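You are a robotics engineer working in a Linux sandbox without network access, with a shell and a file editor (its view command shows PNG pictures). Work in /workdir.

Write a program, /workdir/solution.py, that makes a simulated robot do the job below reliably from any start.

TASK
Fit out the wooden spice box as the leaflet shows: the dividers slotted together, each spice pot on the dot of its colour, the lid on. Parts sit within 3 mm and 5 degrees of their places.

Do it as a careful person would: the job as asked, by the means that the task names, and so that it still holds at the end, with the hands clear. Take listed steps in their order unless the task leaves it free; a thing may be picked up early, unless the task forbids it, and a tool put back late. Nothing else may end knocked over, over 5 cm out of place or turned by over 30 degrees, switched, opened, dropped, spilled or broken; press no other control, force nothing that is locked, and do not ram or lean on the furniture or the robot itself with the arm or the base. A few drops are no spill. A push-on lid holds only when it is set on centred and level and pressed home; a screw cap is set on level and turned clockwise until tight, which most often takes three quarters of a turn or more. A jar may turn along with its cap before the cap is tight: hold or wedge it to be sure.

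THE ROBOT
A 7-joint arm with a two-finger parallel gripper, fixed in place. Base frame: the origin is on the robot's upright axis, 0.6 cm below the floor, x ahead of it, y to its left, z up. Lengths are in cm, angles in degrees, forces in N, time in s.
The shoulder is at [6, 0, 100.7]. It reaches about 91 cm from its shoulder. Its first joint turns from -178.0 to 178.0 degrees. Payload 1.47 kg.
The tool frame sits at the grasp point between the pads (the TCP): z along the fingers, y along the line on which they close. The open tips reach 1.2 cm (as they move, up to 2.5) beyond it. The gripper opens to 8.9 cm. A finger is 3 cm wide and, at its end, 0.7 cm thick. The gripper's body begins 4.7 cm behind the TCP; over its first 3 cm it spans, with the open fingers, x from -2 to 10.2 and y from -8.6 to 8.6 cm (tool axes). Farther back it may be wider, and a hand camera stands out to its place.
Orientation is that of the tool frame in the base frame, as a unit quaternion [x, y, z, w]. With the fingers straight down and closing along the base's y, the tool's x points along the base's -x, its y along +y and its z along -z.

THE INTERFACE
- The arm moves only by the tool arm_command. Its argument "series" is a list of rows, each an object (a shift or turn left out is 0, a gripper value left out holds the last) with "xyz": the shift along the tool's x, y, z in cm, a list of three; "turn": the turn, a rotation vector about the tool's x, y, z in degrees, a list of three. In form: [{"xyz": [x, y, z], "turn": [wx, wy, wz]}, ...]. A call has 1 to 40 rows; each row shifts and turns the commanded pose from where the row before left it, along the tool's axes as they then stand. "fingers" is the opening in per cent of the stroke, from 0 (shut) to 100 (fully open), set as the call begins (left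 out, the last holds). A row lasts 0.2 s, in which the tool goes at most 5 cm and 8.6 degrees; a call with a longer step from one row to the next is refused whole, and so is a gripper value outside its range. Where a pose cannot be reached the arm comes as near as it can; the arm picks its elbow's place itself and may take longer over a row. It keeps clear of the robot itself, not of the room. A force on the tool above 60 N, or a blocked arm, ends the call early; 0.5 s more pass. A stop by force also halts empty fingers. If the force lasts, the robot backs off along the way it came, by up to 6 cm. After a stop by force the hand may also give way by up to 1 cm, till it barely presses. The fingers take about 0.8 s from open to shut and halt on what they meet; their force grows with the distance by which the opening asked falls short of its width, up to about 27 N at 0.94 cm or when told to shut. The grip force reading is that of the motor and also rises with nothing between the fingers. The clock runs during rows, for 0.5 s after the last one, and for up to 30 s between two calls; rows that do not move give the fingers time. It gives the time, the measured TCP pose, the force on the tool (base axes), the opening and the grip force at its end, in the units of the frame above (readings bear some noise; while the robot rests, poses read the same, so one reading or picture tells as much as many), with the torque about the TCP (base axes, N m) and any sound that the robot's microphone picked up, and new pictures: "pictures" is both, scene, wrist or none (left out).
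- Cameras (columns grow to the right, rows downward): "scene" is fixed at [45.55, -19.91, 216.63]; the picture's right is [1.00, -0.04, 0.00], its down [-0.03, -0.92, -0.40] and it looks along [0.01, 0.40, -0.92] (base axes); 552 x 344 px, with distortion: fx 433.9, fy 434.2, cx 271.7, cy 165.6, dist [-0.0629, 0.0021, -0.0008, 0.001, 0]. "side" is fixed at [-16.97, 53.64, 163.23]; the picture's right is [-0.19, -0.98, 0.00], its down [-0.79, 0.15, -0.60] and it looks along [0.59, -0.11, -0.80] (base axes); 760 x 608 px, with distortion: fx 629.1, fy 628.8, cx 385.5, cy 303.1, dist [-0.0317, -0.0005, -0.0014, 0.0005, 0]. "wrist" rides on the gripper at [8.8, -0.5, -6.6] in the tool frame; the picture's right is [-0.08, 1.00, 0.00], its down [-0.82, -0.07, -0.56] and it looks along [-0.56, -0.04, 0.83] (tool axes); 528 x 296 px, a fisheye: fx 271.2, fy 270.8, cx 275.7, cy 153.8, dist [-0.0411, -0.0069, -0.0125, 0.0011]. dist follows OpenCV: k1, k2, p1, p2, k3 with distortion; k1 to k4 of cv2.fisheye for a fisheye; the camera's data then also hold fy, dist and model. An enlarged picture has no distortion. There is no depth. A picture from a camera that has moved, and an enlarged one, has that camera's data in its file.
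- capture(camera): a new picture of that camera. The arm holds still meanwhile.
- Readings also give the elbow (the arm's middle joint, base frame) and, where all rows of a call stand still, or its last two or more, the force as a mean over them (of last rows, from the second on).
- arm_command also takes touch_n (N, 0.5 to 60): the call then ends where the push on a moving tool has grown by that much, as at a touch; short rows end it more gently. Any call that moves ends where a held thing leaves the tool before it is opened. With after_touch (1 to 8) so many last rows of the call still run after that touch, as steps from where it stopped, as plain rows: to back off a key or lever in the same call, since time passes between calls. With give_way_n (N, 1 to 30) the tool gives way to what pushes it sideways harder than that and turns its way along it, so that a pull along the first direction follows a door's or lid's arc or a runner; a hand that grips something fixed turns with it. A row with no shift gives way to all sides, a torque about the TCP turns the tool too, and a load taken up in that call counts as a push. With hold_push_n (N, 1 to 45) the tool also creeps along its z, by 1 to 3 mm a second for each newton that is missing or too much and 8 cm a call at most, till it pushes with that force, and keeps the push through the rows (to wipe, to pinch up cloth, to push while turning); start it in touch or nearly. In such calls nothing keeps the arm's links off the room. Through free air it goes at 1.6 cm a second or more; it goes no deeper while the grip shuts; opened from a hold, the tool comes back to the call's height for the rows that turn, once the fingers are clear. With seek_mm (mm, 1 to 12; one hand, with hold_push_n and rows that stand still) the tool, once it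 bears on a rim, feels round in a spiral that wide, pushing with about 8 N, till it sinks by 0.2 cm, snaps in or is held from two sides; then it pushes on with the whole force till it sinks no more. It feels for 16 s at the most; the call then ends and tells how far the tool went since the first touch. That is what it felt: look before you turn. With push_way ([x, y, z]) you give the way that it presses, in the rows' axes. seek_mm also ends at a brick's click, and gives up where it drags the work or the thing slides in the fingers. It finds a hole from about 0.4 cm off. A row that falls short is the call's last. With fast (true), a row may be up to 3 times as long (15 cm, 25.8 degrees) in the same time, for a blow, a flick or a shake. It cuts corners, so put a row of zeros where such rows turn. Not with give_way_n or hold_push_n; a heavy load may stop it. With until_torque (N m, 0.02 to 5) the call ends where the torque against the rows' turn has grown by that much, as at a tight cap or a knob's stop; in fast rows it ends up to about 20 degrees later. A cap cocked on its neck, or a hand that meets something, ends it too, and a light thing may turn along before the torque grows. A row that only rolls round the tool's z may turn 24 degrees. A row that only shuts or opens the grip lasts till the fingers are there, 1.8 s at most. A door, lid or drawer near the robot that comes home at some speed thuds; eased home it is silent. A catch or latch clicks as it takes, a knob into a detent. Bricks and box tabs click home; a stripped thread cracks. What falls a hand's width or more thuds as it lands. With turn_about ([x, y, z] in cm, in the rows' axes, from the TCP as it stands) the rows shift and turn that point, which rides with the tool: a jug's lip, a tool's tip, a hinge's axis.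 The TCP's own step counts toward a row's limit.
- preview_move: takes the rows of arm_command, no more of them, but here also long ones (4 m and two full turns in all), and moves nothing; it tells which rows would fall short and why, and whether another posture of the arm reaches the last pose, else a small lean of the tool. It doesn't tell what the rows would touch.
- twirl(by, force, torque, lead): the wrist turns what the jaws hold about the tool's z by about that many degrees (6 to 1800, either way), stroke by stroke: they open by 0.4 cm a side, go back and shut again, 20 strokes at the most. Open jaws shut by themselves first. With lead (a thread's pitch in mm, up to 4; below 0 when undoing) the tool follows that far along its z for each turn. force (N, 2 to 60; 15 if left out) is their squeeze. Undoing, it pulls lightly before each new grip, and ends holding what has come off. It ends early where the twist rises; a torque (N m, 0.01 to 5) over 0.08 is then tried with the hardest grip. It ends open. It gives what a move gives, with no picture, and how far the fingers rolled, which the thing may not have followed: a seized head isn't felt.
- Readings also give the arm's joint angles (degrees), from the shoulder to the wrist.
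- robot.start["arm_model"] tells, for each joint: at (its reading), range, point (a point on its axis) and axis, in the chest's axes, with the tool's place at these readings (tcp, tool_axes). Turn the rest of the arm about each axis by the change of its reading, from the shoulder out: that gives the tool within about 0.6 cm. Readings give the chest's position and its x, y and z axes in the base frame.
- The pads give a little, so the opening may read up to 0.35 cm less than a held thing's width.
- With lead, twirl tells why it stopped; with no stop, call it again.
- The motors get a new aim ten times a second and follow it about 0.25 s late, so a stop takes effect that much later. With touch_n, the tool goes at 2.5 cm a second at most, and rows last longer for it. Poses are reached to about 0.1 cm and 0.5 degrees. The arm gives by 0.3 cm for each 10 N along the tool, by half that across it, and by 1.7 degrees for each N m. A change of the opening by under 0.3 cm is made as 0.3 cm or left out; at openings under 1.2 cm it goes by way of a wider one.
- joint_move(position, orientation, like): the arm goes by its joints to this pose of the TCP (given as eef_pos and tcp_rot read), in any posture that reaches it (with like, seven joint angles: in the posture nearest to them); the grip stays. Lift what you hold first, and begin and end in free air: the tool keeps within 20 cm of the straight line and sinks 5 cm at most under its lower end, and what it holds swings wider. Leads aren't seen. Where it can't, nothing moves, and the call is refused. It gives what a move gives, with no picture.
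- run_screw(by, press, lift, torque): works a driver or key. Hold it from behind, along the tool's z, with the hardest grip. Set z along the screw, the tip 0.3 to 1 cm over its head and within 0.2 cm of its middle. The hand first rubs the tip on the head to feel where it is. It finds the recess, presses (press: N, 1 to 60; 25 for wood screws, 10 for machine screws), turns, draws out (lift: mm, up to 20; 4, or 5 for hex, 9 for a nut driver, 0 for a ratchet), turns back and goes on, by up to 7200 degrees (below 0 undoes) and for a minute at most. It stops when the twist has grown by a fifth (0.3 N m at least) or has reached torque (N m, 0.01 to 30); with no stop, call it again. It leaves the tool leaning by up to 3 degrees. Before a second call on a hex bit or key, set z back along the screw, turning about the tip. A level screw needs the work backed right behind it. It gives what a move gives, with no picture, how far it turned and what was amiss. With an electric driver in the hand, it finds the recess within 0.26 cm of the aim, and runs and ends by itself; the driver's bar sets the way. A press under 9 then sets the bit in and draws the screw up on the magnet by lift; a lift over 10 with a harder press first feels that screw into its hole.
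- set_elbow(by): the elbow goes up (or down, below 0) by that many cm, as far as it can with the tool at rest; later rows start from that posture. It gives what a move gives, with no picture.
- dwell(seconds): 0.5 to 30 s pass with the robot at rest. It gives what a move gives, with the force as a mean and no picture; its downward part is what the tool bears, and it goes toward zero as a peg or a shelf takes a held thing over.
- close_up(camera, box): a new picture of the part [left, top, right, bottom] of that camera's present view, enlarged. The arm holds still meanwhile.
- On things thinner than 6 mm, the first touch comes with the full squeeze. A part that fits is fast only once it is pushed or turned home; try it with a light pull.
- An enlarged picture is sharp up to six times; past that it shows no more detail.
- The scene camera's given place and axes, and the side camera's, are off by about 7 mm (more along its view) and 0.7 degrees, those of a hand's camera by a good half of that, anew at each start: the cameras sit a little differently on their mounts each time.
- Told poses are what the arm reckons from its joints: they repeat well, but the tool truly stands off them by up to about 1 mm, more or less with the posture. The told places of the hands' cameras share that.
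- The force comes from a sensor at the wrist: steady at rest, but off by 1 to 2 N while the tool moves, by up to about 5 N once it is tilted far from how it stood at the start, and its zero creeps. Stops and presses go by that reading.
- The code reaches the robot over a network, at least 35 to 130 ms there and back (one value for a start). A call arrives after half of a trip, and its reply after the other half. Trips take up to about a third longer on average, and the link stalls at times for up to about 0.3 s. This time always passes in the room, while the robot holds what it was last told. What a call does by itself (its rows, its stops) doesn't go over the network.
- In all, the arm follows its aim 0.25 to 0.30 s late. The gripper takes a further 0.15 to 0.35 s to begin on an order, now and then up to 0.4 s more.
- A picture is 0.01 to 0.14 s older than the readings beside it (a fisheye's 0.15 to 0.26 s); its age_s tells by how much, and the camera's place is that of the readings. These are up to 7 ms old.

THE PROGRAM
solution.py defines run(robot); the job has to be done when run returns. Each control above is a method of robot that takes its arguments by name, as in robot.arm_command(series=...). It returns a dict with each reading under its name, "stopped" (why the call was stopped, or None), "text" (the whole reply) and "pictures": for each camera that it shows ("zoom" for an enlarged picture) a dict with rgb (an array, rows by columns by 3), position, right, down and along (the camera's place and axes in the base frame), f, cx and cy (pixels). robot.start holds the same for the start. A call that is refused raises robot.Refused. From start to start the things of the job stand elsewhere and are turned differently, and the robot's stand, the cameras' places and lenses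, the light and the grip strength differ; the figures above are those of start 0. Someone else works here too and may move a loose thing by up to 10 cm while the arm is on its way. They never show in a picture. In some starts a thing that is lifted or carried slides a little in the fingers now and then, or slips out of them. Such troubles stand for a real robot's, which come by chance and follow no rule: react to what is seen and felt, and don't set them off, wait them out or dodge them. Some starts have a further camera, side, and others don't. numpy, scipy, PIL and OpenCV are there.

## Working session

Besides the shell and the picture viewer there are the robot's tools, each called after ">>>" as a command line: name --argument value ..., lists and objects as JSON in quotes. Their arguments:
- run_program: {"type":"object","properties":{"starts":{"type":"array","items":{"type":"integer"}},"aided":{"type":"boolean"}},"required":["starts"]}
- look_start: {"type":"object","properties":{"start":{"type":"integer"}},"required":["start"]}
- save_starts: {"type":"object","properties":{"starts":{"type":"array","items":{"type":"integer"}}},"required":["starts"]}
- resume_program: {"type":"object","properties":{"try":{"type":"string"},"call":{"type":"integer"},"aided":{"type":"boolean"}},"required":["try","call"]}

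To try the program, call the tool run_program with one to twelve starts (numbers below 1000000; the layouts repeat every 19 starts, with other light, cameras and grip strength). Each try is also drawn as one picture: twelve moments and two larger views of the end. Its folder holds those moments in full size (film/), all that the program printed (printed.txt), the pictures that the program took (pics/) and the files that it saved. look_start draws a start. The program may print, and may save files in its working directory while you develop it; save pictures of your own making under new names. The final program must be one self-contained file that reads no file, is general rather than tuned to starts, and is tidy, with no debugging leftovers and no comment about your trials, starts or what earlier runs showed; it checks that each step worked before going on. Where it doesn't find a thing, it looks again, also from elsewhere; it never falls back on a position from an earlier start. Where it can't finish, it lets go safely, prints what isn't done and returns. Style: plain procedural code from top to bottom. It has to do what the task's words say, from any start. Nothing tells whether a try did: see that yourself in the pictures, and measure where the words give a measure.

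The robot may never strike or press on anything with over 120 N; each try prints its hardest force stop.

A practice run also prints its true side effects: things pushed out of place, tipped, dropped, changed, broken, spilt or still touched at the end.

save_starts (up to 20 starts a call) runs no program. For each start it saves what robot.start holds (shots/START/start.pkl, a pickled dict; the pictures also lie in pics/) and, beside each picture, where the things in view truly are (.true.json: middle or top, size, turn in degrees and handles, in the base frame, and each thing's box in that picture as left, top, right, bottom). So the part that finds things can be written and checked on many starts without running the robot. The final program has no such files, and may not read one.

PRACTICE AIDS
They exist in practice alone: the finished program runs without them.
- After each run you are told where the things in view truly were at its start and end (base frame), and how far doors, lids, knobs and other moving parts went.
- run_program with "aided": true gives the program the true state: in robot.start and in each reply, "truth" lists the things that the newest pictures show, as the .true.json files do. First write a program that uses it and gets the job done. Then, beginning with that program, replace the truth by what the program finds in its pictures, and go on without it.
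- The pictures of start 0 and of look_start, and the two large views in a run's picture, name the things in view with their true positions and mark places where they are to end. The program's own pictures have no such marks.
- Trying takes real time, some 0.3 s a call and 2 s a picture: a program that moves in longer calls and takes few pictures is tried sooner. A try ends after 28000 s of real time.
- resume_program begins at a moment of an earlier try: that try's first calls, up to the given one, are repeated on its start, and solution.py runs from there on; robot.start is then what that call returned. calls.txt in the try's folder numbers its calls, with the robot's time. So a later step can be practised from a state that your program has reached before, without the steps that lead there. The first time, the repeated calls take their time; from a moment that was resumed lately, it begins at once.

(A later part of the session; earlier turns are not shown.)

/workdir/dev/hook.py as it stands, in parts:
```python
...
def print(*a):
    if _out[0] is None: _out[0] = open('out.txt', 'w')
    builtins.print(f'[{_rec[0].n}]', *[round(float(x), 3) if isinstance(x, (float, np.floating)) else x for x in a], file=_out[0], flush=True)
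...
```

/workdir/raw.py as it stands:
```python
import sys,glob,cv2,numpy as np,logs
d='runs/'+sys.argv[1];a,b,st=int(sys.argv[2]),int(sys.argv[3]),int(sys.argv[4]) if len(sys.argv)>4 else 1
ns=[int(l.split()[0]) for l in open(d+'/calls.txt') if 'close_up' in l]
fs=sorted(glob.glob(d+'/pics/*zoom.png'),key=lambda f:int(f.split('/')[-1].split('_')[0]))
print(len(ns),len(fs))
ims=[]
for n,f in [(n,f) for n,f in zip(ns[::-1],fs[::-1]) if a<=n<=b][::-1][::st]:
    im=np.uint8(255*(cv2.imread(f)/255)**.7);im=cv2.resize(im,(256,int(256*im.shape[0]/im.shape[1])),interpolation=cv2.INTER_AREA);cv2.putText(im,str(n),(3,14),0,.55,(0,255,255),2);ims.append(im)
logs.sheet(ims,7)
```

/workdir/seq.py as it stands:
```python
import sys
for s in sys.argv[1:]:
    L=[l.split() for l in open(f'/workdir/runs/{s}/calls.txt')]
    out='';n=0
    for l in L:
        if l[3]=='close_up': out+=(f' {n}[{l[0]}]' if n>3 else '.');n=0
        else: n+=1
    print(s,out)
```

>>> run_program --starts '[6010,6011,6012,6013,6014,6015,6016,6017,6018,240517,613009,888123]'

```text
start 6010: the program ran to its end; ended at 721 s after 407 calls; force stops 0; side effects: none; picture: runs/038_start6010/film.png
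truly, at the start (base frame, cm): wooden spice box middle [55.3, 21.9, 76.9], turned -49.0 degrees; pale divider middle [60.5, -12.4, 77.0], turned 129.0 degrees; dark divider middle [65.8, -8.1, 77.0], turned 129.0 degrees; pale divider middle [68.4, -6.0, 77.0], turned 129.0 degrees; dark divider middle [63.1, -10.2, 77.0], turned 129.0 degrees; yellow spice pot middle [37.5, 45.3, 77.5], turned 153.0 degrees; red spice pot middle [20.5, 43.2, 77.5], turned -12.0 degrees; green spice pot middle [38.1, 36.1, 77.5], turned -108.0 degrees; black spice pot middle [29.4, 29.5, 77.5], turned 130.0 degrees; white spice pot middle [44.4, 40.4, 77.5], turned -63.0 degrees; brown spice pot middle [25.7, 36.1, 77.5], turned -42.0 degrees; pink spice pot middle [34.7, 52.0, 77.5], turned 39.0 degrees; orange spice pot middle [31.9, 40.3, 77.5], turned 26.0 degrees; purple spice pot middle [27.3, 48.1, 77.5], turned 130.0 degrees; spice box lid middle [83.5, 4.6, 78.1], turned -37.0 degrees; divider rest middle [64.4, -9.2, 75.7], turned -51.0 degrees
truly, at the end (base frame, cm): wooden spice box middle [55.4, 21.9, 76.9], turned -49.0 degrees; pale divider middle [57.9, 24.1, 77.2], turned 131.0 degrees; dark divider middle [57.6, 19.4, 77.2], turned -139.0 degrees; pale divider middle [52.9, 19.7, 77.2], turned 131.0 degrees; dark divider middle [53.2, 24.4, 77.2], turned -139.0 degrees; yellow spice pot middle [56.1, 31.3, 77.9], turned -166.0 degrees; red spice pot middle [60.6, 26.3, 77.9], turned 16.0 degrees; green spice pot middle [64.8, 21.3, 77.9], turned -100.0 degrees; black spice pot middle [51.1, 27.0, 77.9], turned 135.0 degrees; white spice pot middle [55.4, 21.8, 77.9], turned -14.0 degrees; brown spice pot middle [59.8, 16.8, 77.9], turned -27.0 degrees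; pink spice pot middle [46.0, 22.6, 77.9], turned 84.0 degrees; orange spice pot middle [50.4, 17.5, 77.9], turned 55.0 degrees; purple spice pot middle [54.8, 12.5, 77.9], turned 170.0 degrees; spice box lid middle [55.5, 21.9, 80.3], turned -49.0 degrees; leaflet middle [76.6, 49.1, 88.1], turned -50.0 degrees
The spice box is fitted out.

start 6011: the program ran to its end; ended at 673 s after 372 calls; force stops 0; side effects: none; picture: runs/038_start6011/film.png
truly, at the start (base frame, cm): wooden spice box middle [64.7, 24.5, 76.6], turned -51.0 degrees; pale divider middle [68.0, -6.0, 76.7], turned 121.0 degrees; dark divider middle [73.9, -2.6, 76.7], turned -59.0 degrees; pale divider middle [71.0, -4.3, 76.7], turned -59.0 degrees; dark divider middle [76.8, -0.8, 76.7], turned 121.0 degrees; yellow spice pot middle [32.5, 45.3, 77.3], turned -76.0 degrees; red spice pot middle [45.4, 56.7, 77.3], turned 145.0 degrees; green spice pot middle [39.1, 41.4, 77.3], turned 30.0 degrees; black spice pot middle [38.6, 54.8, 77.3], turned -164.0 degrees; white spice pot middle [45.4, 46.4, 77.3], turned 90.0 degrees; brown spice pot middle [55.2, 44.6, 77.3], turned 176.0 degrees; pink spice pot middle [50.5, 52.9, 77.3], turned 19.0 degrees; orange spice pot middle [48.3, 39.1, 77.3], turned -118.0 degrees; purple spice pot middle [43.6, 34.1, 77.3], turned -98.0 degrees; spice box lid middle [92.5, 9.1, 77.9], turned -69.0 degrees
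truly, at the end (base frame, cm): wooden spice box middle [64.8, 24.6, 76.6], turned -51.0 degrees; pale divider middle [67.4, 26.7, 76.9], turned 129.0 degrees; dark divider middle [62.7, 27.2, 76.9], turned 39.0 degrees; pale divider middle [62.2, 22.5, 76.9], turned -51.0 degrees; dark divider middle [66.9, 22.0, 76.9], turned -141.0 degrees; yellow spice pot middle [65.8, 33.9, 77.7], turned -52.0 degrees; red spice pot middle [69.9, 28.8, 77.7], turned 164.0 degrees; green spice pot middle [74.3, 23.6, 77.7], turned 53.0 degrees; black spice pot middle [60.6, 29.8, 77.7], turned -118.0 degrees; white spice pot middle [64.7, 24.5, 77.7], turned 124.0 degrees; brown spice pot middle [69.1, 19.4, 77.7], turned -130.0 degrees; pink spice pot middle [55.5, 25.6, 77.7], turned 73.0 degrees; orange spice pot middle [59.7, 20.4, 77.7], turned -126.0 degrees; purple spice pot middle [63.9, 15.1, 77.7], turned -85.0 degrees; spice box lid middle [64.9, 24.6, 80.1], turned -51.0 degrees; leaflet middle [84.0, 54.5, 87.9], turned -54.0 degrees
The spice box is fitted out.

start 6012: the program ran to its end; ended at 668 s after 376 calls; force stops 0; side effects: none; picture: runs/038_start6012/film.png
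truly, at the start (base frame, cm): wooden spice box middle [63.5, 24.6, 75.6], turned -48.0 degrees; pale divider middle [71.8, -11.2, 75.7], turned 128.0 degrees; dark divider middle [74.5, -9.1, 75.7], turned 128.0 degrees; pale divider middle [77.1, -7.0, 75.7], turned 128.0 degrees; dark divider middle [79.8, -4.9, 75.7], turned 128.0 degrees; yellow spice pot middle [54.5, 45.5, 76.2], turned 51.0 degrees; red spice pot middle [42.5, 57.6, 76.2], turned 155.0 degrees; green spice pot middle [41.4, 31.8, 76.2], turned 174.0 degrees; black spice pot middle [42.4, 43.6, 76.2], turned 83.0 degrees; white spice pot middle [48.9, 51.7, 76.2], turned -17.0 degrees; brown spice pot middle [31.8, 42.8, 76.2], turned 40.0 degrees; pink spice pot middle [37.7, 48.0, 76.2], turned 143.0 degrees; orange spice pot middle [46.8, 38.4, 76.2], turned 71.0 degrees; purple spice pot middle [38.0, 37.3, 76.2], turned -30.0 degrees; spice box lid middle [89.4, 9.6, 76.8], turned -48.0 degrees
truly, at the end (base frame, cm): wooden spice box middle [63.5, 24.6, 75.6], turned -48.0 degrees; pale divider middle [61.0, 22.4, 75.9], turned 132.0 degrees; dark divider middle [65.8, 22.1, 75.9], turned -138.0 degrees; pale divider middle [66.0, 26.8, 75.9], turned 132.0 degrees; dark divider middle [61.3, 27.1, 75.9], turned -138.0 degrees; yellow spice pot middle [64.0, 34.1, 76.6], turned 114.0 degrees; red spice pot middle [68.5, 29.1, 76.6], turned -156.0 degrees; green spice pot middle [72.9, 24.2, 76.6], turned -161.0 degrees; black spice pot middle [59.0, 29.6, 76.6], turned 120.0 degrees; white spice pot middle [63.4, 24.7, 76.6], turned 40.0 degrees; brown spice pot middle [67.9, 19.6, 76.6], turned 67.0 degrees; pink spice pot middle [54.0, 25.2, 76.6], turned -177.0 degrees;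 orange spice pot middle [58.6, 20.2, 76.6], turned 102.0 degrees; purple spice pot middle [62.9, 15.1, 76.6], turned -13.0 degrees; spice box lid middle [63.6, 24.7, 79.0], turned -48.0 degrees; white parts tray middle [43.0, 44.5, 74.3], turned -48.0 degrees
The spice box is fitted out.

start 6013: the program ran to its end; ended at 675 s after 377 calls; force stops 0; side effects: none; picture: runs/038_start6013/film.png
truly, at the start (base frame, cm): wooden spice box middle [47.5, -31.9, 76.8], turned -94.0 degrees; pale divider middle [32.7, -58.5, 76.9], turned 81.0 degrees; dark divider middle [29.3, -58.0, 76.9], turned 81.0 degrees; pale divider middle [39.4, -59.6, 76.9], turned -99.0 degrees; dark divider middle [36.1, -59.0, 76.9], turned -99.0 degrees; yellow spice pot middle [39.6, 8.5, 77.4], turned -86.0 degrees; red spice pot middle [36.4, 3.4, 77.4], turned -92.0 degrees; green spice pot middle [44.9, 2.0, 77.4], turned -97.0 degrees; black spice pot middle [36.9, -3.0, 77.4], turned -34.0 degrees; white spice pot middle [48.6, 7.7, 77.4], turned -58.0 degrees; brown spice pot middle [51.2, -8.0, 77.4], turned 78.0 degrees; pink spice pot middle [45.0, -5.1, 77.4], turned -133.0 degrees; orange spice pot middle [51.5, 1.5, 77.4], turned -133.0 degrees; purple spice pot middle [56.2, 7.7, 77.4], turned 26.0 degrees; spice box lid middle [56.0, -59.1, 78.0], turned -92.0 degrees; divider rest middle [34.4, -58.8, 75.6], turned -99.0 degrees
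truly, at the end (base frame, cm): wooden spice box middle [47.7, -31.9, 76.8], turned -94.0 degrees; pale divider middle [44.4, -31.7, 77.1], turned 86.0 degrees; dark divider middle [48.0, -28.6, 77.1], turned 176.0 degrees; pale divider middle [51.1, -32.2, 77.1], turned -94.0 degrees; dark divider middle [47.5, -35.3, 77.1], turned -4.0 degrees; yellow spice pot middle [55.0, -25.8, 77.8], turned -48.0 degrees; red spice pot middle [54.5, -32.6, 77.8], turned -76.0 degrees; green spice pot middle [53.9, -39.1, 77.8], turned -107.0 degrees; black spice pot middle [48.3, -25.4, 77.8], turned -16.0 degrees; white spice pot middle [47.8, -32.0, 77.8], turned -15.0 degrees; brown spice pot middle [47.3, -38.8, 77.8], turned 99.0 degrees; pink spice pot middle [41.6, -24.9, 77.8], turned -103.0 degrees; orange spice pot middle [41.2, -31.6, 77.8], turned -93.0 degrees; purple spice pot middle [40.6, -38.2, 77.8], turned 78.0 degrees; spice box lid middle [47.8, -32.0, 80.2], turned -94.0 degrees; leaflet middle [85.6, -22.2, 88.0], turned -105.0 degrees
The spice box is fitted out.

start 6014: the program ran to its end; ended at 799 s after 456 calls; force stops 0; side effects: none; picture: runs/038_start6014/film.png
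truly, at the start (base frame, cm): wooden spice box middle [60.9, 29.0, 75.8], turned -48.0 degrees; pale divider middle [72.5, 4.1, 75.9], turned 122.0 degrees; dark divider middle [66.7, 0.4, 75.9], turned 122.0 degrees; pale divider middle [69.6, 2.3, 75.9], turned 122.0 degrees; dark divider middle [63.9, -1.4, 75.9], turned 122.0 degrees; yellow spice pot middle [51.2, 52.2, 76.4], turned -101.0 degrees; red spice pot middle [28.9, 52.8, 76.4], turned 132.0 degrees; green spice pot middle [33.7, 45.4, 76.4], turned -152.0 degrees; black spice pot middle [36.3, 57.1, 76.4], turned -103.0 degrees; white spice pot middle [41.0, 63.8, 76.4], turned 131.0 degrees; brown spice pot middle [45.6, 47.5, 76.4], turned 160.0 degrees; pink spice pot middle [40.8, 41.8, 76.4], turned -97.0 degrees; orange spice pot middle [40.0, 50.4, 76.4], turned 95.0 degrees; purple spice pot middle [45.5, 57.5, 76.4], turned 155.0 degrees; spice box lid middle [85.7, 12.2, 77.1], turned -54.0 degrees; white parts tray middle [40.7, 52.1, 74.4], turned -52.0 degrees
truly, at the end (base frame, cm): wooden spice box middle [61.0, 29.0, 75.8], turned -48.0 degrees; pale divider middle [63.5, 31.3, 76.1], turned 132.0 degrees; dark divider middle [58.7, 31.5, 76.1], turned -138.0 degrees; pale divider middle [58.6, 26.7, 76.1], turned 132.0 degrees; dark divider middle [63.2, 26.5, 76.1], turned -138.0 degrees; yellow spice pot middle [61.3, 38.5, 76.8], turned -103.0 degrees; red spice pot middle [65.9, 33.5, 76.8], turned 164.0 degrees; green spice pot middle [70.4, 28.6, 76.8], turned -123.0 degrees; black spice pot middle [56.5, 33.9, 76.8], turned -58.0 degrees; white spice pot middle [61.0, 29.0, 76.8], turned 119.0 degrees; brown spice pot middle [65.5, 24.1, 76.8], turned 161.0 degrees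; pink spice pot middle [51.6, 29.4, 76.8], turned -81.0 degrees; orange spice pot middle [56.1, 24.4, 76.8], turned 137.0 degrees; purple spice pot middle [60.5, 19.5, 76.8], turned -152.0 degrees; spice box lid middle [61.1, 29.0, 79.3], turned -48.0 degrees; white parts tray middle [40.7, 52.1, 74.4], turned -52.0 degrees
The spice box is fitted out.

start 6015: the program ran to its end; ended at 845 s after 457 calls; force stops 0; side effects: none; picture: runs/038_start6015/film.png
truly, at the start (base frame, cm): wooden spice box middle [48.5, -25.5, 76.6], turned -92.0 degrees; pale divider middle [31.4, -50.0, 76.7], turned 84.0 degrees; dark divider middle [38.3, -49.6, 76.7], turned -95.0 degrees; pale divider middle [34.9, -49.3, 76.7], turned -95.0 degrees; dark divider middle [41.7, -49.9, 76.7], turned -95.0 degrees; yellow spice pot middle [53.5, 4.4, 77.2], turned -12.0 degrees; red spice pot middle [44.5, 13.9, 77.2], turned -87.0 degrees; green spice pot middle [45.0, 0.0, 77.2], turned -153.0 degrees; black spice pot middle [34.8, -2.3, 77.2], turned -123.0 degrees; white spice pot middle [45.4, 7.4, 77.2], turned -24.0 degrees; brown spice pot middle [37.5, 16.7, 77.2], turned 48.0 degrees; pink spice pot middle [51.5, -3.7, 77.2], turned 96.0 degrees; orange spice pot middle [53.1, 11.6, 77.2], turned -149.0 degrees; purple spice pot middle [35.2, 8.2, 77.2], turned -3.0 degrees; spice box lid middle [60.5, -54.7, 77.8], turned -91.0 degrees; white parts tray middle [45.2, 6.1, 75.2], turned -94.0 degrees
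truly, at the end (base frame, cm): wooden spice box middle [48.5, -25.5, 76.6], turned -92.0 degrees; pale divider middle [51.9, -25.6, 76.9], turned 88.0 degrees; dark divider middle [48.7, -22.2, 76.9], turned -2.0 degrees; pale divider middle [45.2, -25.4, 76.9], turned -92.0 degrees; dark divider middle [48.5, -28.9, 76.9], turned -2.0 degrees; yellow spice pot middle [55.5, -19.0, 77.6], turned 35.0 degrees; red spice pot middle [55.2, -25.8, 77.6], turned -76.0 degrees; green spice pot middle [55.1, -32.4, 77.6], turned 96.0 degrees; black spice pot middle [48.9, -18.8, 77.6], turned -115.0 degrees; white spice pot middle [48.5, -25.5, 77.6], turned 9.0 degrees; brown spice pot middle [48.3, -32.2, 77.6], turned 74.0 degrees; pink spice pot middle [42.1, -18.6, 77.6], turned 142.0 degrees; orange spice pot middle [41.9, -25.2, 77.6], turned -101.0 degrees; purple spice pot middle [41.6, -32.0, 77.6], turned 14.0 degrees; spice box lid middle [48.6, -25.5, 80.0], turned -92.0 degrees; leaflet middle [85.3, -17.7, 87.8], turned -86.0 degrees
The spice box is fitted out.

start 6016: the program ran to its end; ended at 651 s after 373 calls; force stops 0; side effects: none; picture: runs/038_start6016/film.png
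truly, at the start (base frame, cm): wooden spice box middle [48.0, -14.4, 75.4], turned -89.0 degrees; pale divider middle [31.5, -41.1, 75.5], turned 92.0 degrees; dark divider middle [34.9, -41.0, 75.5], turned 92.0 degrees; pale divider middle [38.3, -40.9, 75.5], turned 92.0 degrees; dark divider middle [41.7, -40.7, 75.5], turned 92.0 degrees; yellow spice pot middle [53.0, 16.6, 76.1], turned -115.0 degrees; red spice pot middle [36.6, 8.0, 76.1], turned 97.0 degrees; green spice pot middle [38.2, 22.6, 76.1], turned 55.0 degrees; black spice pot middle [39.2, 14.0, 76.1], turned 83.0 degrees; white spice pot middle [44.6, 23.8, 76.1], turned 153.0 degrees; brown spice pot middle [54.6, 8.1, 76.1], turned 150.0 degrees; pink spice pot middle [45.6, 16.5, 76.1], turned -10.0 degrees; orange spice pot middle [55.7, 23.3, 76.1], turned 7.0 degrees; purple spice pot middle [44.3, 6.3, 76.1], turned -34.0 degrees; spice box lid middle [57.1, -43.5, 76.7], turned -92.0 degrees; leaflet middle [81.5, -4.3, 86.7], turned -97.0 degrees
truly, at the end (base frame, cm): wooden spice box middle [48.1, -14.4, 75.4], turned -89.0 degrees; pale divider middle [44.8, -14.5, 75.7], turned 91.0 degrees; dark divider middle [48.1, -11.1, 75.7], turned -179.0 degrees; pale divider middle [51.5, -14.4, 75.7], turned 91.0 degrees; dark divider middle [48.2, -17.8, 75.7], turned -179.0 degrees; yellow spice pot middle [54.7, -7.6, 76.4], turned -89.0 degrees; red spice pot middle [54.8, -14.3, 76.4], turned 127.0 degrees; green spice pot middle [55.0, -20.9, 76.4], turned 36.0 degrees; black spice pot middle [48.0, -7.7, 76.4], turned 56.0 degrees; white spice pot middle [48.2, -14.4, 76.4], turned -172.0 degrees; brown spice pot middle [48.3, -21.1, 76.4], turned -153.0 degrees; pink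 spice pot middle [41.4, -7.8, 76.4], turned 26.0 degrees; orange spice pot middle [41.4, -14.5, 76.4], turned 58.0 degrees; purple spice pot middle [41.6, -21.2, 76.4], turned 3.0 degrees; spice box lid middle [48.2, -14.4, 78.9], turned -89.0 degrees; leaflet middle [81.5, -4.3, 86.7], turned -97.0 degrees
The spice box is fitted out.

start 6017: the program ran to its end; ended at 898 s after 460 calls; force stops 0; side effects: none; picture: runs/038_start6017/film.png
truly, at the start (base frame, cm): wooden spice box middle [55.0, 33.2, 76.9], turned -40.0 degrees; pale divider middle [63.8, 3.4, 77.0], turned 132.0 degrees; dark divider middle [66.4, 5.7, 77.0], turned 132.0 degrees; pale divider middle [68.9, 7.9, 77.0], turned 132.0 degrees; dark divider middle [71.4, 10.2, 77.0], turned 132.0 degrees; yellow spice pot middle [22.1, 47.4, 77.5], turned -8.0 degrees; red spice pot middle [31.6, 48.2, 77.5], turned -165.0 degrees; green spice pot middle [35.9, 56.9, 77.5], turned -108.0 degrees; black spice pot middle [33.0, 37.2, 77.5], turned -71.0 degrees; white spice pot middle [40.3, 50.2, 77.5], turned 133.0 degrees; brown spice pot middle [36.4, 43.8, 77.5], turned -53.0 degrees; pink spice pot middle [27.9, 59.4, 77.5], turned 150.0 degrees; orange spice pot middle [25.9, 53.4, 77.5], turned -38.0 degrees; purple spice pot middle [26.2, 40.1, 77.5], turned -142.0 degrees; spice box lid middle [85.1, 22.1, 78.2], turned -43.0 degrees; white parts tray middle [31.0, 49.0, 75.6], turned -37.0 degrees
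truly, at the end (base frame, cm): wooden spice box middle [55.1, 33.2, 76.9], turned -40.0 degrees; pale divider middle [57.3, 35.8, 77.2], turned 140.0 degrees; dark divider middle [52.6, 35.4, 77.2], turned -130.0 degrees; pale divider middle [53.0, 30.7, 77.2], turned 140.0 degrees; dark divider middle [57.7, 31.1, 77.2], turned -130.0 degrees; yellow spice pot middle [54.3, 42.7, 77.9], turned -14.0 degrees; red spice pot middle [59.5, 38.3, 77.9], turned -132.0 degrees; green spice pot middle [64.6, 34.1, 77.9], turned -54.0 degrees; black spice pot middle [50.1, 37.5, 77.9], turned -79.0 degrees; white spice pot middle [55.2, 33.2, 77.9], turned 133.0 degrees; brown spice pot middle [60.4, 29.0, 77.9], turned -23.0 degrees; pink spice pot middle [45.8, 32.4, 77.9], turned 116.0 degrees; orange spice pot middle [50.9, 28.1, 77.9], turned -106.0 degrees; purple spice pot middle [56.1, 23.8, 77.9], turned -130.0 degrees; spice box lid middle [55.2, 33.2, 80.4], turned -40.0 degrees; leaflet middle [69.3, 66.4, 88.2], turned -48.0 degrees
The spice box is fitted out.

start 6018: the program ran to its end; ended at 738 s after 409 calls; force stops 0; side effects: none; picture: runs/038_start6018/film.png
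truly, at the start (base frame, cm): wooden spice box middle [47.1, -20.8, 76.0], turned -86.0 degrees; pale divider middle [30.2, -49.0, 76.1], turned 101.0 degrees; dark divider middle [36.9, -47.7, 76.1], turned -79.0 degrees; pale divider middle [33.6, -48.4, 76.1], turned -79.0 degrees; dark divider middle [40.2, -47.0, 76.1], turned 101.0 degrees; yellow spice pot middle [46.6, 19.5, 76.6], turned 18.0 degrees; red spice pot middle [52.6, 4.4, 76.6], turned 61.0 degrees; green spice pot middle [44.1, 10.4, 76.6], turned -132.0 degrees; black spice pot middle [44.9, 1.6, 76.6], turned 35.0 degrees; white spice pot middle [52.1, 12.9, 76.6], turned -171.0 degrees; brown spice pot middle [52.8, 21.5, 76.6], turned -136.0 degrees; pink spice pot middle [35.4, 11.9, 76.6], turned -31.0 degrees; orange spice pot middle [35.5, 1.0, 76.6], turned -85.0 degrees; purple spice pot middle [36.0, 18.8, 76.6], turned -20.0 degrees; spice box lid middle [56.9, -47.9, 77.2], turned -88.0 degrees; divider rest middle [35.2, -48.0, 74.8], turned -79.0 degrees
truly, at the end (base frame, cm): wooden spice box middle [47.1, -20.9, 76.0], turned -85.0 degrees; pale divider middle [43.7, -21.2, 76.3], turned 94.0 degrees; dark divider middle [46.8, -17.6, 76.3], turned 5.0 degrees; pale divider middle [50.4, -20.7, 76.3], turned -86.0 degrees; dark divider middle [47.3, -24.3, 76.3], turned -175.0 degrees; yellow spice pot middle [53.2, -13.7, 77.0], turned -8.0 degrees; red spice pot middle [53.8, -20.5, 77.0], turned 121.0 degrees; green spice pot middle [54.3, -27.1, 77.0], turned -89.0 degrees; black spice pot middle [46.5, -14.3, 77.0], turned 71.0 degrees; white spice pot middle [47.2, -21.1, 77.0], turned -119.0 degrees; brown spice pot middle [47.7, -27.7, 77.0], turned -82.0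 degrees; pink spice pot middle [39.8, -15.0, 77.0], turned -5.0 degrees; orange spice pot middle [40.4, -21.6, 77.0], turned -69.0 degrees; purple spice pot middle [40.9, -28.3, 77.0], turned 7.0 degrees; spice box lid middle [47.2, -21.0, 79.4], turned -85.0 degrees; white parts tray middle [45.0, 11.1, 74.6], turned -90.0 degrees
The spice box is fitted out.

start 240517: the program ran to its end; ended at 700 s after 388 calls; force stops 0; side effects: none; picture: runs/038_start240517/film.png
truly, at the start (base frame, cm): wooden spice box middle [52.2, 21.7, 77.0], turned -41.0 degrees; pale divider middle [66.3, -3.1, 77.1], turned 130.0 degrees; dark divider middle [58.4, -9.6, 77.1], turned -50.0 degrees; pale divider middle [61.1, -7.4, 77.1], turned 130.0 degrees; dark divider middle [63.7, -5.2, 77.1], turned -50.0 degrees; yellow spice pot middle [42.6, 41.7, 77.5], turned 112.0 degrees; red spice pot middle [27.2, 55.8, 77.5], turned 8.0 degrees; green spice pot middle [29.6, 43.4, 77.5], turned -141.0 degrees; black spice pot middle [33.4, 36.8, 77.5], turned -53.0 degrees; white spice pot middle [29.9, 30.5, 77.5], turned -159.0 degrees; brown spice pot middle [36.5, 47.5, 77.5], turned 52.0 degrees; pink spice pot middle [22.1, 46.1, 77.5], turned 21.0 degrees; orange spice pot middle [22.2, 38.3, 77.5], turned 129.0 degrees; purple spice pot middle [15.5, 43.2, 77.5], turned -131.0 degrees; spice box lid middle [78.9, 8.9, 78.2], turned -49.0 degrees; white parts tray middle [29.0, 42.6, 75.6], turned -46.0 degrees
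truly, at the end (base frame, cm): wooden spice box middle [52.2, 21.7, 77.0], turned -41.0 degrees; pale divider middle [54.4, 24.3, 77.3], turned 139.0 degrees; dark divider middle [54.8, 19.5, 77.3], turned 49.0 degrees; pale divider middle [50.0, 19.2, 77.3], turned 139.0 degrees; dark divider middle [49.7, 23.9, 77.3], turned 49.0 degrees; yellow spice pot middle [51.6, 31.2, 78.0], turned 177.0 degrees; red spice pot middle [56.6, 26.7, 78.0], turned 63.0 degrees; green spice pot middle [61.7, 22.5, 78.0], turned -99.0 degrees; black spice pot middle [47.2, 26.1, 78.0], turned -18.0 degrees; white spice pot middle [52.3, 21.7, 78.0], turned -138.0 degrees; brown spice pot middle [57.3, 17.4, 78.0], turned 108.0 degrees; pink spice pot middle [42.8, 21.0, 78.0], turned 34.0 degrees; orange spice pot middle [48.0, 16.7, 78.0], turned 156.0 degrees; purple spice pot middle [53.0, 12.3, 78.0], turned -104.0 degrees; spice box lid middle [52.3, 21.8, 80.4], turned -41.0 degrees; leaflet middle [67.7, 53.0, 88.2], turned -44.0 degrees
The spice box is fitted out.

start 613009: the program ran to its end; ended at 701 s after 394 calls; force stops 0; side effects: none; picture: runs/038_start613009/film.png
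truly, at the start (base frame, cm): wooden spice box middle [48.0, -14.4, 75.4], turned -89.0 degrees; pale divider middle [31.5, -41.1, 75.5], turned 92.0 degrees; dark divider middle [34.9, -41.0, 75.5], turned 92.0 degrees; pale divider middle [38.3, -40.9, 75.5], turned 92.0 degrees; dark divider middle [41.7, -40.7, 75.5], turned 92.0 degrees; yellow spice pot middle [53.0, 16.6, 76.1], turned -115.0 degrees; red spice pot middle [36.6, 8.0, 76.1], turned 97.0 degrees; green spice pot middle [38.2, 22.6, 76.1], turned 55.0 degrees; black spice pot middle [39.2, 14.0, 76.1], turned 83.0 degrees; white spice pot middle [44.6, 23.8, 76.1], turned 153.0 degrees; brown spice pot middle [54.6, 8.1, 76.1], turned 150.0 degrees; pink spice pot middle [45.6, 16.5, 76.1], turned -10.0 degrees; orange spice pot middle [55.7, 23.3, 76.1], turned 7.0 degrees; purple spice pot middle [44.3, 6.3, 76.1], turned -34.0 degrees; spice box lid middle [57.1, -43.5, 76.7], turned -92.0 degrees; divider rest middle [36.6, -40.9, 74.2], turned -88.0 degrees
truly, at the end (base frame, cm): wooden spice box middle [48.1, -14.6, 75.4], turned -88.0 degrees; pale divider middle [51.5, -14.5, 75.7], turned 91.0 degrees; dark divider middle [48.1, -11.2, 75.7], turned -178.0 degrees; pale divider middle [44.8, -14.7, 75.7], turned 92.0 degrees; dark divider middle [48.2, -18.0, 75.7], turned -178.0 degrees; yellow spice pot middle [54.8, -7.7, 76.4], turned -68.0 degrees; red spice pot middle [54.9, -14.4, 76.4], turned 128.0 degrees; green spice pot middle [55.1, -21.1, 76.4], turned 36.0 degrees; black spice pot middle [48.0, -7.9, 76.4], turned 57.0 degrees; white spice pot middle [48.2, -14.6, 76.4], turned -172.0 degrees; brown spice pot middle [48.3, -21.3, 76.4], turned -149.0 degrees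; pink spice pot middle [41.3, -8.1, 76.4], turned 24.0 degrees; orange spice pot middle [41.5, -14.8, 76.4], turned 59.0 degrees; purple spice pot middle [41.7, -21.5, 76.4], turned 4.0 degrees; spice box lid middle [48.2, -14.6, 78.9], turned -88.0 degrees; leaflet middle [81.5, -4.3, 86.7], turned -97.0 degrees
The spice box is fitted out.

start 888123: the program ran to its end; ended at 700 s after 394 calls; force stops 0; side effects: none; picture: runs/038_start888123/film.png
truly, at the start (base frame, cm): wooden spice box middle [55.3, 21.9, 76.9], turned -49.0 degrees; pale divider middle [60.5, -12.4, 77.0], turned 129.0 degrees; dark divider middle [65.8, -8.1, 77.0], turned 129.0 degrees; pale divider middle [68.4, -6.0, 77.0], turned 129.0 degrees; dark divider middle [63.1, -10.2, 77.0], turned 129.0 degrees; yellow spice pot middle [37.5, 45.3, 77.5], turned 153.0 degrees; red spice pot middle [20.5, 43.2, 77.5], turned -12.0 degrees; green spice pot middle [38.1, 36.1, 77.5], turned -108.0 degrees; black spice pot middle [29.4, 29.5, 77.5], turned 130.0 degrees; white spice pot middle [44.4, 40.4, 77.5], turned -63.0 degrees; brown spice pot middle [25.7, 36.1, 77.5], turned -42.0 degrees; pink spice pot middle [34.7, 52.0, 77.5], turned 39.0 degrees; orange spice pot middle [31.9, 40.3, 77.5], turned 26.0 degrees; purple spice pot middle [27.3, 48.1, 77.5], turned 130.0 degrees; spice box lid middle [83.5, 4.6, 78.1], turned -37.0 degrees; divider rest middle [64.4, -9.2, 75.7], turned -51.0 degrees
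truly, at the end (base frame, cm): wooden spice box middle [55.4, 21.9, 76.9], turned -49.0 degrees; pale divider middle [52.8, 19.7, 77.2], turned 131.0 degrees; dark divider middle [57.6, 19.4, 77.2], turned -139.0 degrees; pale divider middle [57.9, 24.1, 77.2], turned 131.0 degrees; dark divider middle [53.2, 24.5, 77.2], turned -139.0 degrees; yellow spice pot middle [56.1, 31.3, 77.9], turned 174.0 degrees; red spice pot middle [60.5, 26.2, 77.9], turned 10.0 degrees; green spice pot middle [64.8, 21.2, 77.9], turned -90.0 degrees; black spice pot middle [51.1, 27.0, 77.9], turned 138.0 degrees; white spice pot middle [55.4, 21.9, 77.9], turned -15.0 degrees; brown spice pot middle [59.7, 16.8, 77.9], turned -31.0 degrees; pink spice pot middle [45.9, 22.6, 77.9], turned 84.0 degrees; orange spice pot middle [50.3, 17.4, 77.9], turned 52.0 degrees; purple spice pot middle [54.6, 12.5, 77.9], turned 170.0 degrees; spice box lid middle [55.4, 22.0, 80.3], turned -49.0 degrees; leaflet middle [76.6, 49.1, 88.1], turned -50.0 degrees
The spice box is fitted out.
```

```bash
cd /workdir && cat > /tmp/chk.py <<'EOF'
import numpy as np
D={
6010:([55.4,21.9,-49],[(57.9,24.1),(57.6,19.4),(52.9,19.7),(53.2,24.4)],[(56.1,31.3),(60.6,26.3),(64.8,21.3),(51.1,27.0),(55.4,21.8),(59.8,16.8),(46.0,22.6),(50.4,17.5),(54.8,12.5)],(55.5,21.9)),
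6011:([64.8,24.6,-51],[(67.4,26.7),(62.7,27.2),(62.2,22.5),(66.9,22.0)],[(65.8,33.9),(69.9,28.8),(74.3,23.6),(60.6,29.8),(64.7,24.5),(69.1,19.4),(55.5,25.6),(59.7,20.4),(63.9,15.1)],(64.9,24.6)),
6012:([63.5,24.6,-48],[(61.0,22.4),(65.8,22.1),(66.0,26.8),(61.3,27.1)],[(64.0,34.1),(68.5,29.1),(72.9,24.2),(59.0,29.6),(63.4,24.7),(67.9,19.6),(54.0,25.2),(58.6,20.2),(62.9,15.1)],(63.6,24.7)),
6013:([47.7,-31.9,-94],[(44.4,-31.7),(48.0,-28.6),(51.1,-32.2),(47.5,-35.3)],[(55.0,-25.8),(54.5,-32.6),(53.9,-39.1),(48.3,-25.4),(47.8,-32.0),(47.3,-38.8),(41.6,-24.9),(41.2,-31.6),(40.6,-38.2)],(47.8,-32.0)),
6014:([61.0,29.0,-48],[(63.5,31.3),(58.7,31.5),(58.6,26.7),(63.2,26.5)],[(61.3,38.5),(65.9,33.5),(70.4,28.6),(56.5,33.9),(61.0,29.0),(65.5,24.1),(51.6,29.4),(56.1,24.4),(60.5,19.5)],(61.1,29.0)),
6015:([48.5,-25.5,-92],[(51.9,-25.6),(48.7,-22.2),(45.2,-25.4),(48.5,-28.9)],[(55.5,-19.0),(55.2,-25.8),(55.1,-32.4),(48.9,-18.8),(48.5,-25.5),(48.3,-32.2),(42.1,-18.6),(41.9,-25.2),(41.6,-32.0)],(48.6,-25.5)),
6016:([48.1,-14.4,-89],[(44.8,-14.5),(48.1,-11.1),(51.5,-14.4),(48.2,-17.8)],[(54.7,-7.6),(54.8,-14.3),(55.0,-20.9),(48.0,-7.7),(48.2,-14.4),(48.3,-21.1),(41.4,-7.8),(41.4,-14.5),(41.6,-21.2)],(48.2,-14.4)),
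6017:([55.1,33.2,-40],[(57.3,35.8),(52.6,35.4),(53.0,30.7),(57.7,31.1)],[(54.3,42.7),(59.5,38.3),(64.6,34.1),(50.1,37.5),(55.2,33.2),(60.4,29.0),(45.8,32.4),(50.9,28.1),(56.1,23.8)],(55.2,33.2)),
6018:([47.1,-20.9,-85],[(43.7,-21.2),(46.8,-17.6),(50.4,-20.7),(47.3,-24.3)],[(53.2,-13.7),(53.8,-20.5),(54.3,-27.1),(46.5,-14.3),(47.2,-21.1),(47.7,-27.7),(39.8,-15.0),(40.4,-21.6),(40.9,-28.3)],(47.2,-21.0)),
240517:([52.2,21.7,-41],[(54.4,24.3),(54.8,19.5),(50.0,19.2),(49.7,23.9)],[(51.6,31.2),(56.6,26.7),(61.7,22.5),(47.2,26.1),(52.3,21.7),(57.3,17.4),(42.8,21.0),(48.0,16.7),(53.0,12.3)],(52.3,21.8)),
613009:([48.1,-14.6,-88],[(51.5,-14.5),(48.1,-11.2),(44.8,-14.7),(48.2,-18.0)],[(54.8,-7.7),(54.9,-14.4),(55.1,-21.1),(48.0,-7.9),(48.2,-14.6),(48.3,-21.3),(41.3,-8.1),(41.5,-14.8),(41.7,-21.5)],(48.2,-14.6)),
888123:([55.4,21.9,-49],[(52.8,19.7),(57.6,19.4),(57.9,24.1),(53.2,24.5)],[(56.1,31.3),(60.5,26.2),(64.8,21.2),(51.1,27.0),(55.4,21.9),(59.7,16.8),(45.9,22.6),(50.3,17.4),(54.6,12.5)],(55.4,22.0)),
}
for s,(b,d,p,l) in D.items():
    a=np.radians(b[2]);R=np.array([[np.cos(a),-np.sin(a)],[np.sin(a),np.cos(a)]])
    loc=lambda q:(np.array(q[:2])-b[:2])@R
    e=[np.linalg.norm(loc(q)-np.array([i%3-1,1-i//3])*6.7) for i,q in enumerate(p)]
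    ed=[np.linalg.norm(np.abs(loc(q))-((0,3.35) if i%2==0 else (3.35,0))) for i,q in enumerate(d)]
    L=[x.split() for x in open(f'/workdir/runs/038_start{s}/calls.txt')];n=0;odd=[];k=0
    for x in L:
        if x[3]=='close_up':
            k+=n>4
            if n>6 and (n!=10 or k>8): odd.append(f'{n}[{x[0]}]')
            n=0
        else: n+=1
    print(s,'pots',round(max(e),2),'div',round(max(ed),2),'lid',round(np.linalg.norm(loc(l)),2),'handlings',k,*odd)
EOF
python3 /tmp/chk.py; cmp solution.py runs/038_start6010/solution.py && echo same
```

```text
6010 pots 0.14 div 0.03 lid 0.1 handlings 28 7[405]
6011 pots 0.14 div 0.01 lid 0.1 handlings 28
6012 pots 0.14 div 0.06 lid 0.14 handlings 28
6013 pots 0.26 div 0.09 lid 0.14 handlings 28
6014 pots 0.2 div 0.11 lid 0.1 handlings 33 8[281] 8[344] 8[361]
6015 pots 0.17 div 0.13 lid 0.1 handlings 30 8[233] 17[272]
6016 pots 0.12 div 0.08 lid 0.1 handlings 28
6017 pots 0.2 div 0.09 lid 0.1 handlings 30 12[148] 8[326] 17[366] 7[458]
6018 pots 0.22 div 0.11 lid 0.14 handlings 29 12[117] 7[191] 7[353] 7[381] 7[406]
240517 pots 0.2 div 0.07 lid 0.14 handlings 28
613009 pots 0.24 div 0.13 lid 0.1 handlings 29 12[115] 8[186]
888123 pots 0.15 div 0.07 lid 0.1 handlings 29 9[180] 7[392]
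same
```

```bash
cd /workdir && python3 - <<'EOF'
import glob,cv2,numpy as np
ims=[]
for s,n,o in [(6014,281,1),(6014,344,1),(6014,361,1),(6015,233,0),(6015,233,1),(6017,326,0),(6017,326,1),(6018,191,1),(6018,353,0),(6018,381,0),(613009,186,1),(888123,180,1)]:
    d=f'runs/038_start{s}';ns=[int(l.split()[0]) for l in open(d+'/calls.txt') if 'close_up' in l]
    fs=sorted(glob.glob(d+'/pics/*zoom.png'),key=lambda f:int(f.split('/')[-1].split('_')[0]));F=dict(zip(ns[::-1],fs[::-1]));m=ns[ns.index(n)+o]
    im=cv2.resize(np.uint8(255*(cv2.imread(F[m])/255)**.7),(220,220),interpolation=cv2.INTER_AREA);cv2.putText(im,f'{s}:{m}',(3,14),0,.5,(0,255,255),2);ims.append(im)
cv2.imwrite('pics/m.png',np.vstack([np.hstack(ims[:6]),np.hstack(ims[6:])]))
for s,a,b in [(6010,398,405),(6017,451,458),(6018,346,353),(6018,374,381),(6018,399,406),(888123,385,392),(6017,136,148),(6018,105,117),(613009,103,115)]:
    L=[l.split() for l in open(f'runs/038_start{s}/calls.txt')]
    print(s,b,*[('J' if L[i][3]=='joint_move' else '')+f'{float(L[i][1])-float(L[i-1][1]):.1f}' for i in range(a-1,b-1)])
EOF
```

```text
6010 405 3.9 1.6 1.6 0.8 1.6 J1.8 1.6
6017 458 3.0 6.9 1.1 1.7 2.5 0.9 4.1
6018 353 5.0 2.1 1.6 1.1 1.7 J1.5 1.7
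6018 381 4.5 1.7 1.6 1.1 1.7 J1.8 1.6
6018 406 2.8 6.9 1.2 1.7 1.7 0.9 3.9
888123 392 3.9 1.6 1.6 0.8 1.7 J1.8 1.6
6017 148 2.2 6.9 1.5 1.7 1.7 1.7 1.6 3.2 2.7 1.3 1.2 2.8
6018 117 2.8 6.9 1.2 1.7 1.7 1.6 1.9 3.0 2.7 1.3 1.2 3.1
613009 115 2.5 6.8 1.3 1.6 1.7 1.6 1.8 2.9 2.6 1.2 1.2 2.6
```

View /workdir/pics/m.png

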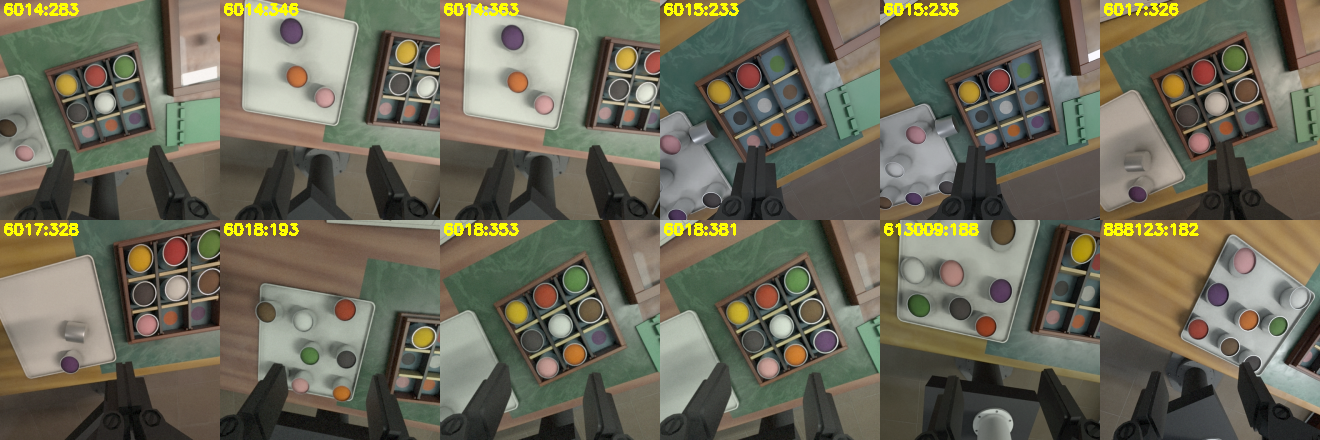

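```bash
cd /workdir && python3 seq.py 038_start6014 | cut -c150-420; python3 raw.py 038_start6014 268 304 >/dev/null; python3 -c "
import cv2;i=cv2.imread('pics/m.png');cv2.imwrite('pics/m.png',cv2.resize(i,None,fx=.75,fy=.75,interpolation=cv2.INTER_AREA))"; sed -n '270,281p' runs/038_start6014/calls.txt | cut -d' ' -f1,2,4 | tr '\n' ';'; md5sum solution.py
```

```text
9]... 6[225].. 5[235]... 6[252]. 5[260]..... 8[281]... 6[296] 5[302]... 6[317].. 5[327]... 8[344]... 8[361]... 6[377]. 5[385]... 6[400]. 5[408]... 6[423] 5[429]... 6[444].. 5[454].
270 473.8 arm_command;271 475.6 arm_command;272 475.7 close_up;273 477.4 arm_command;274 481.1 arm_command;275 482.9 arm_command;276 484.3 arm_command;277 485.6 arm_command;278 487.8 arm_command;279 489.4 arm_command;280 492.9 arm_command;281 492.9 close_up;43af46af881c9fadabc5a30d4c407f4a  solution.py
```

View /workdir/pics/m.png

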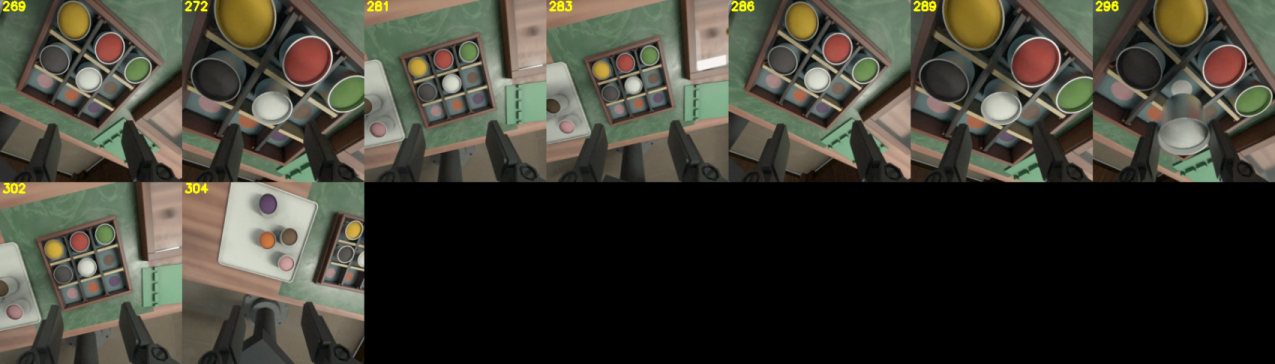

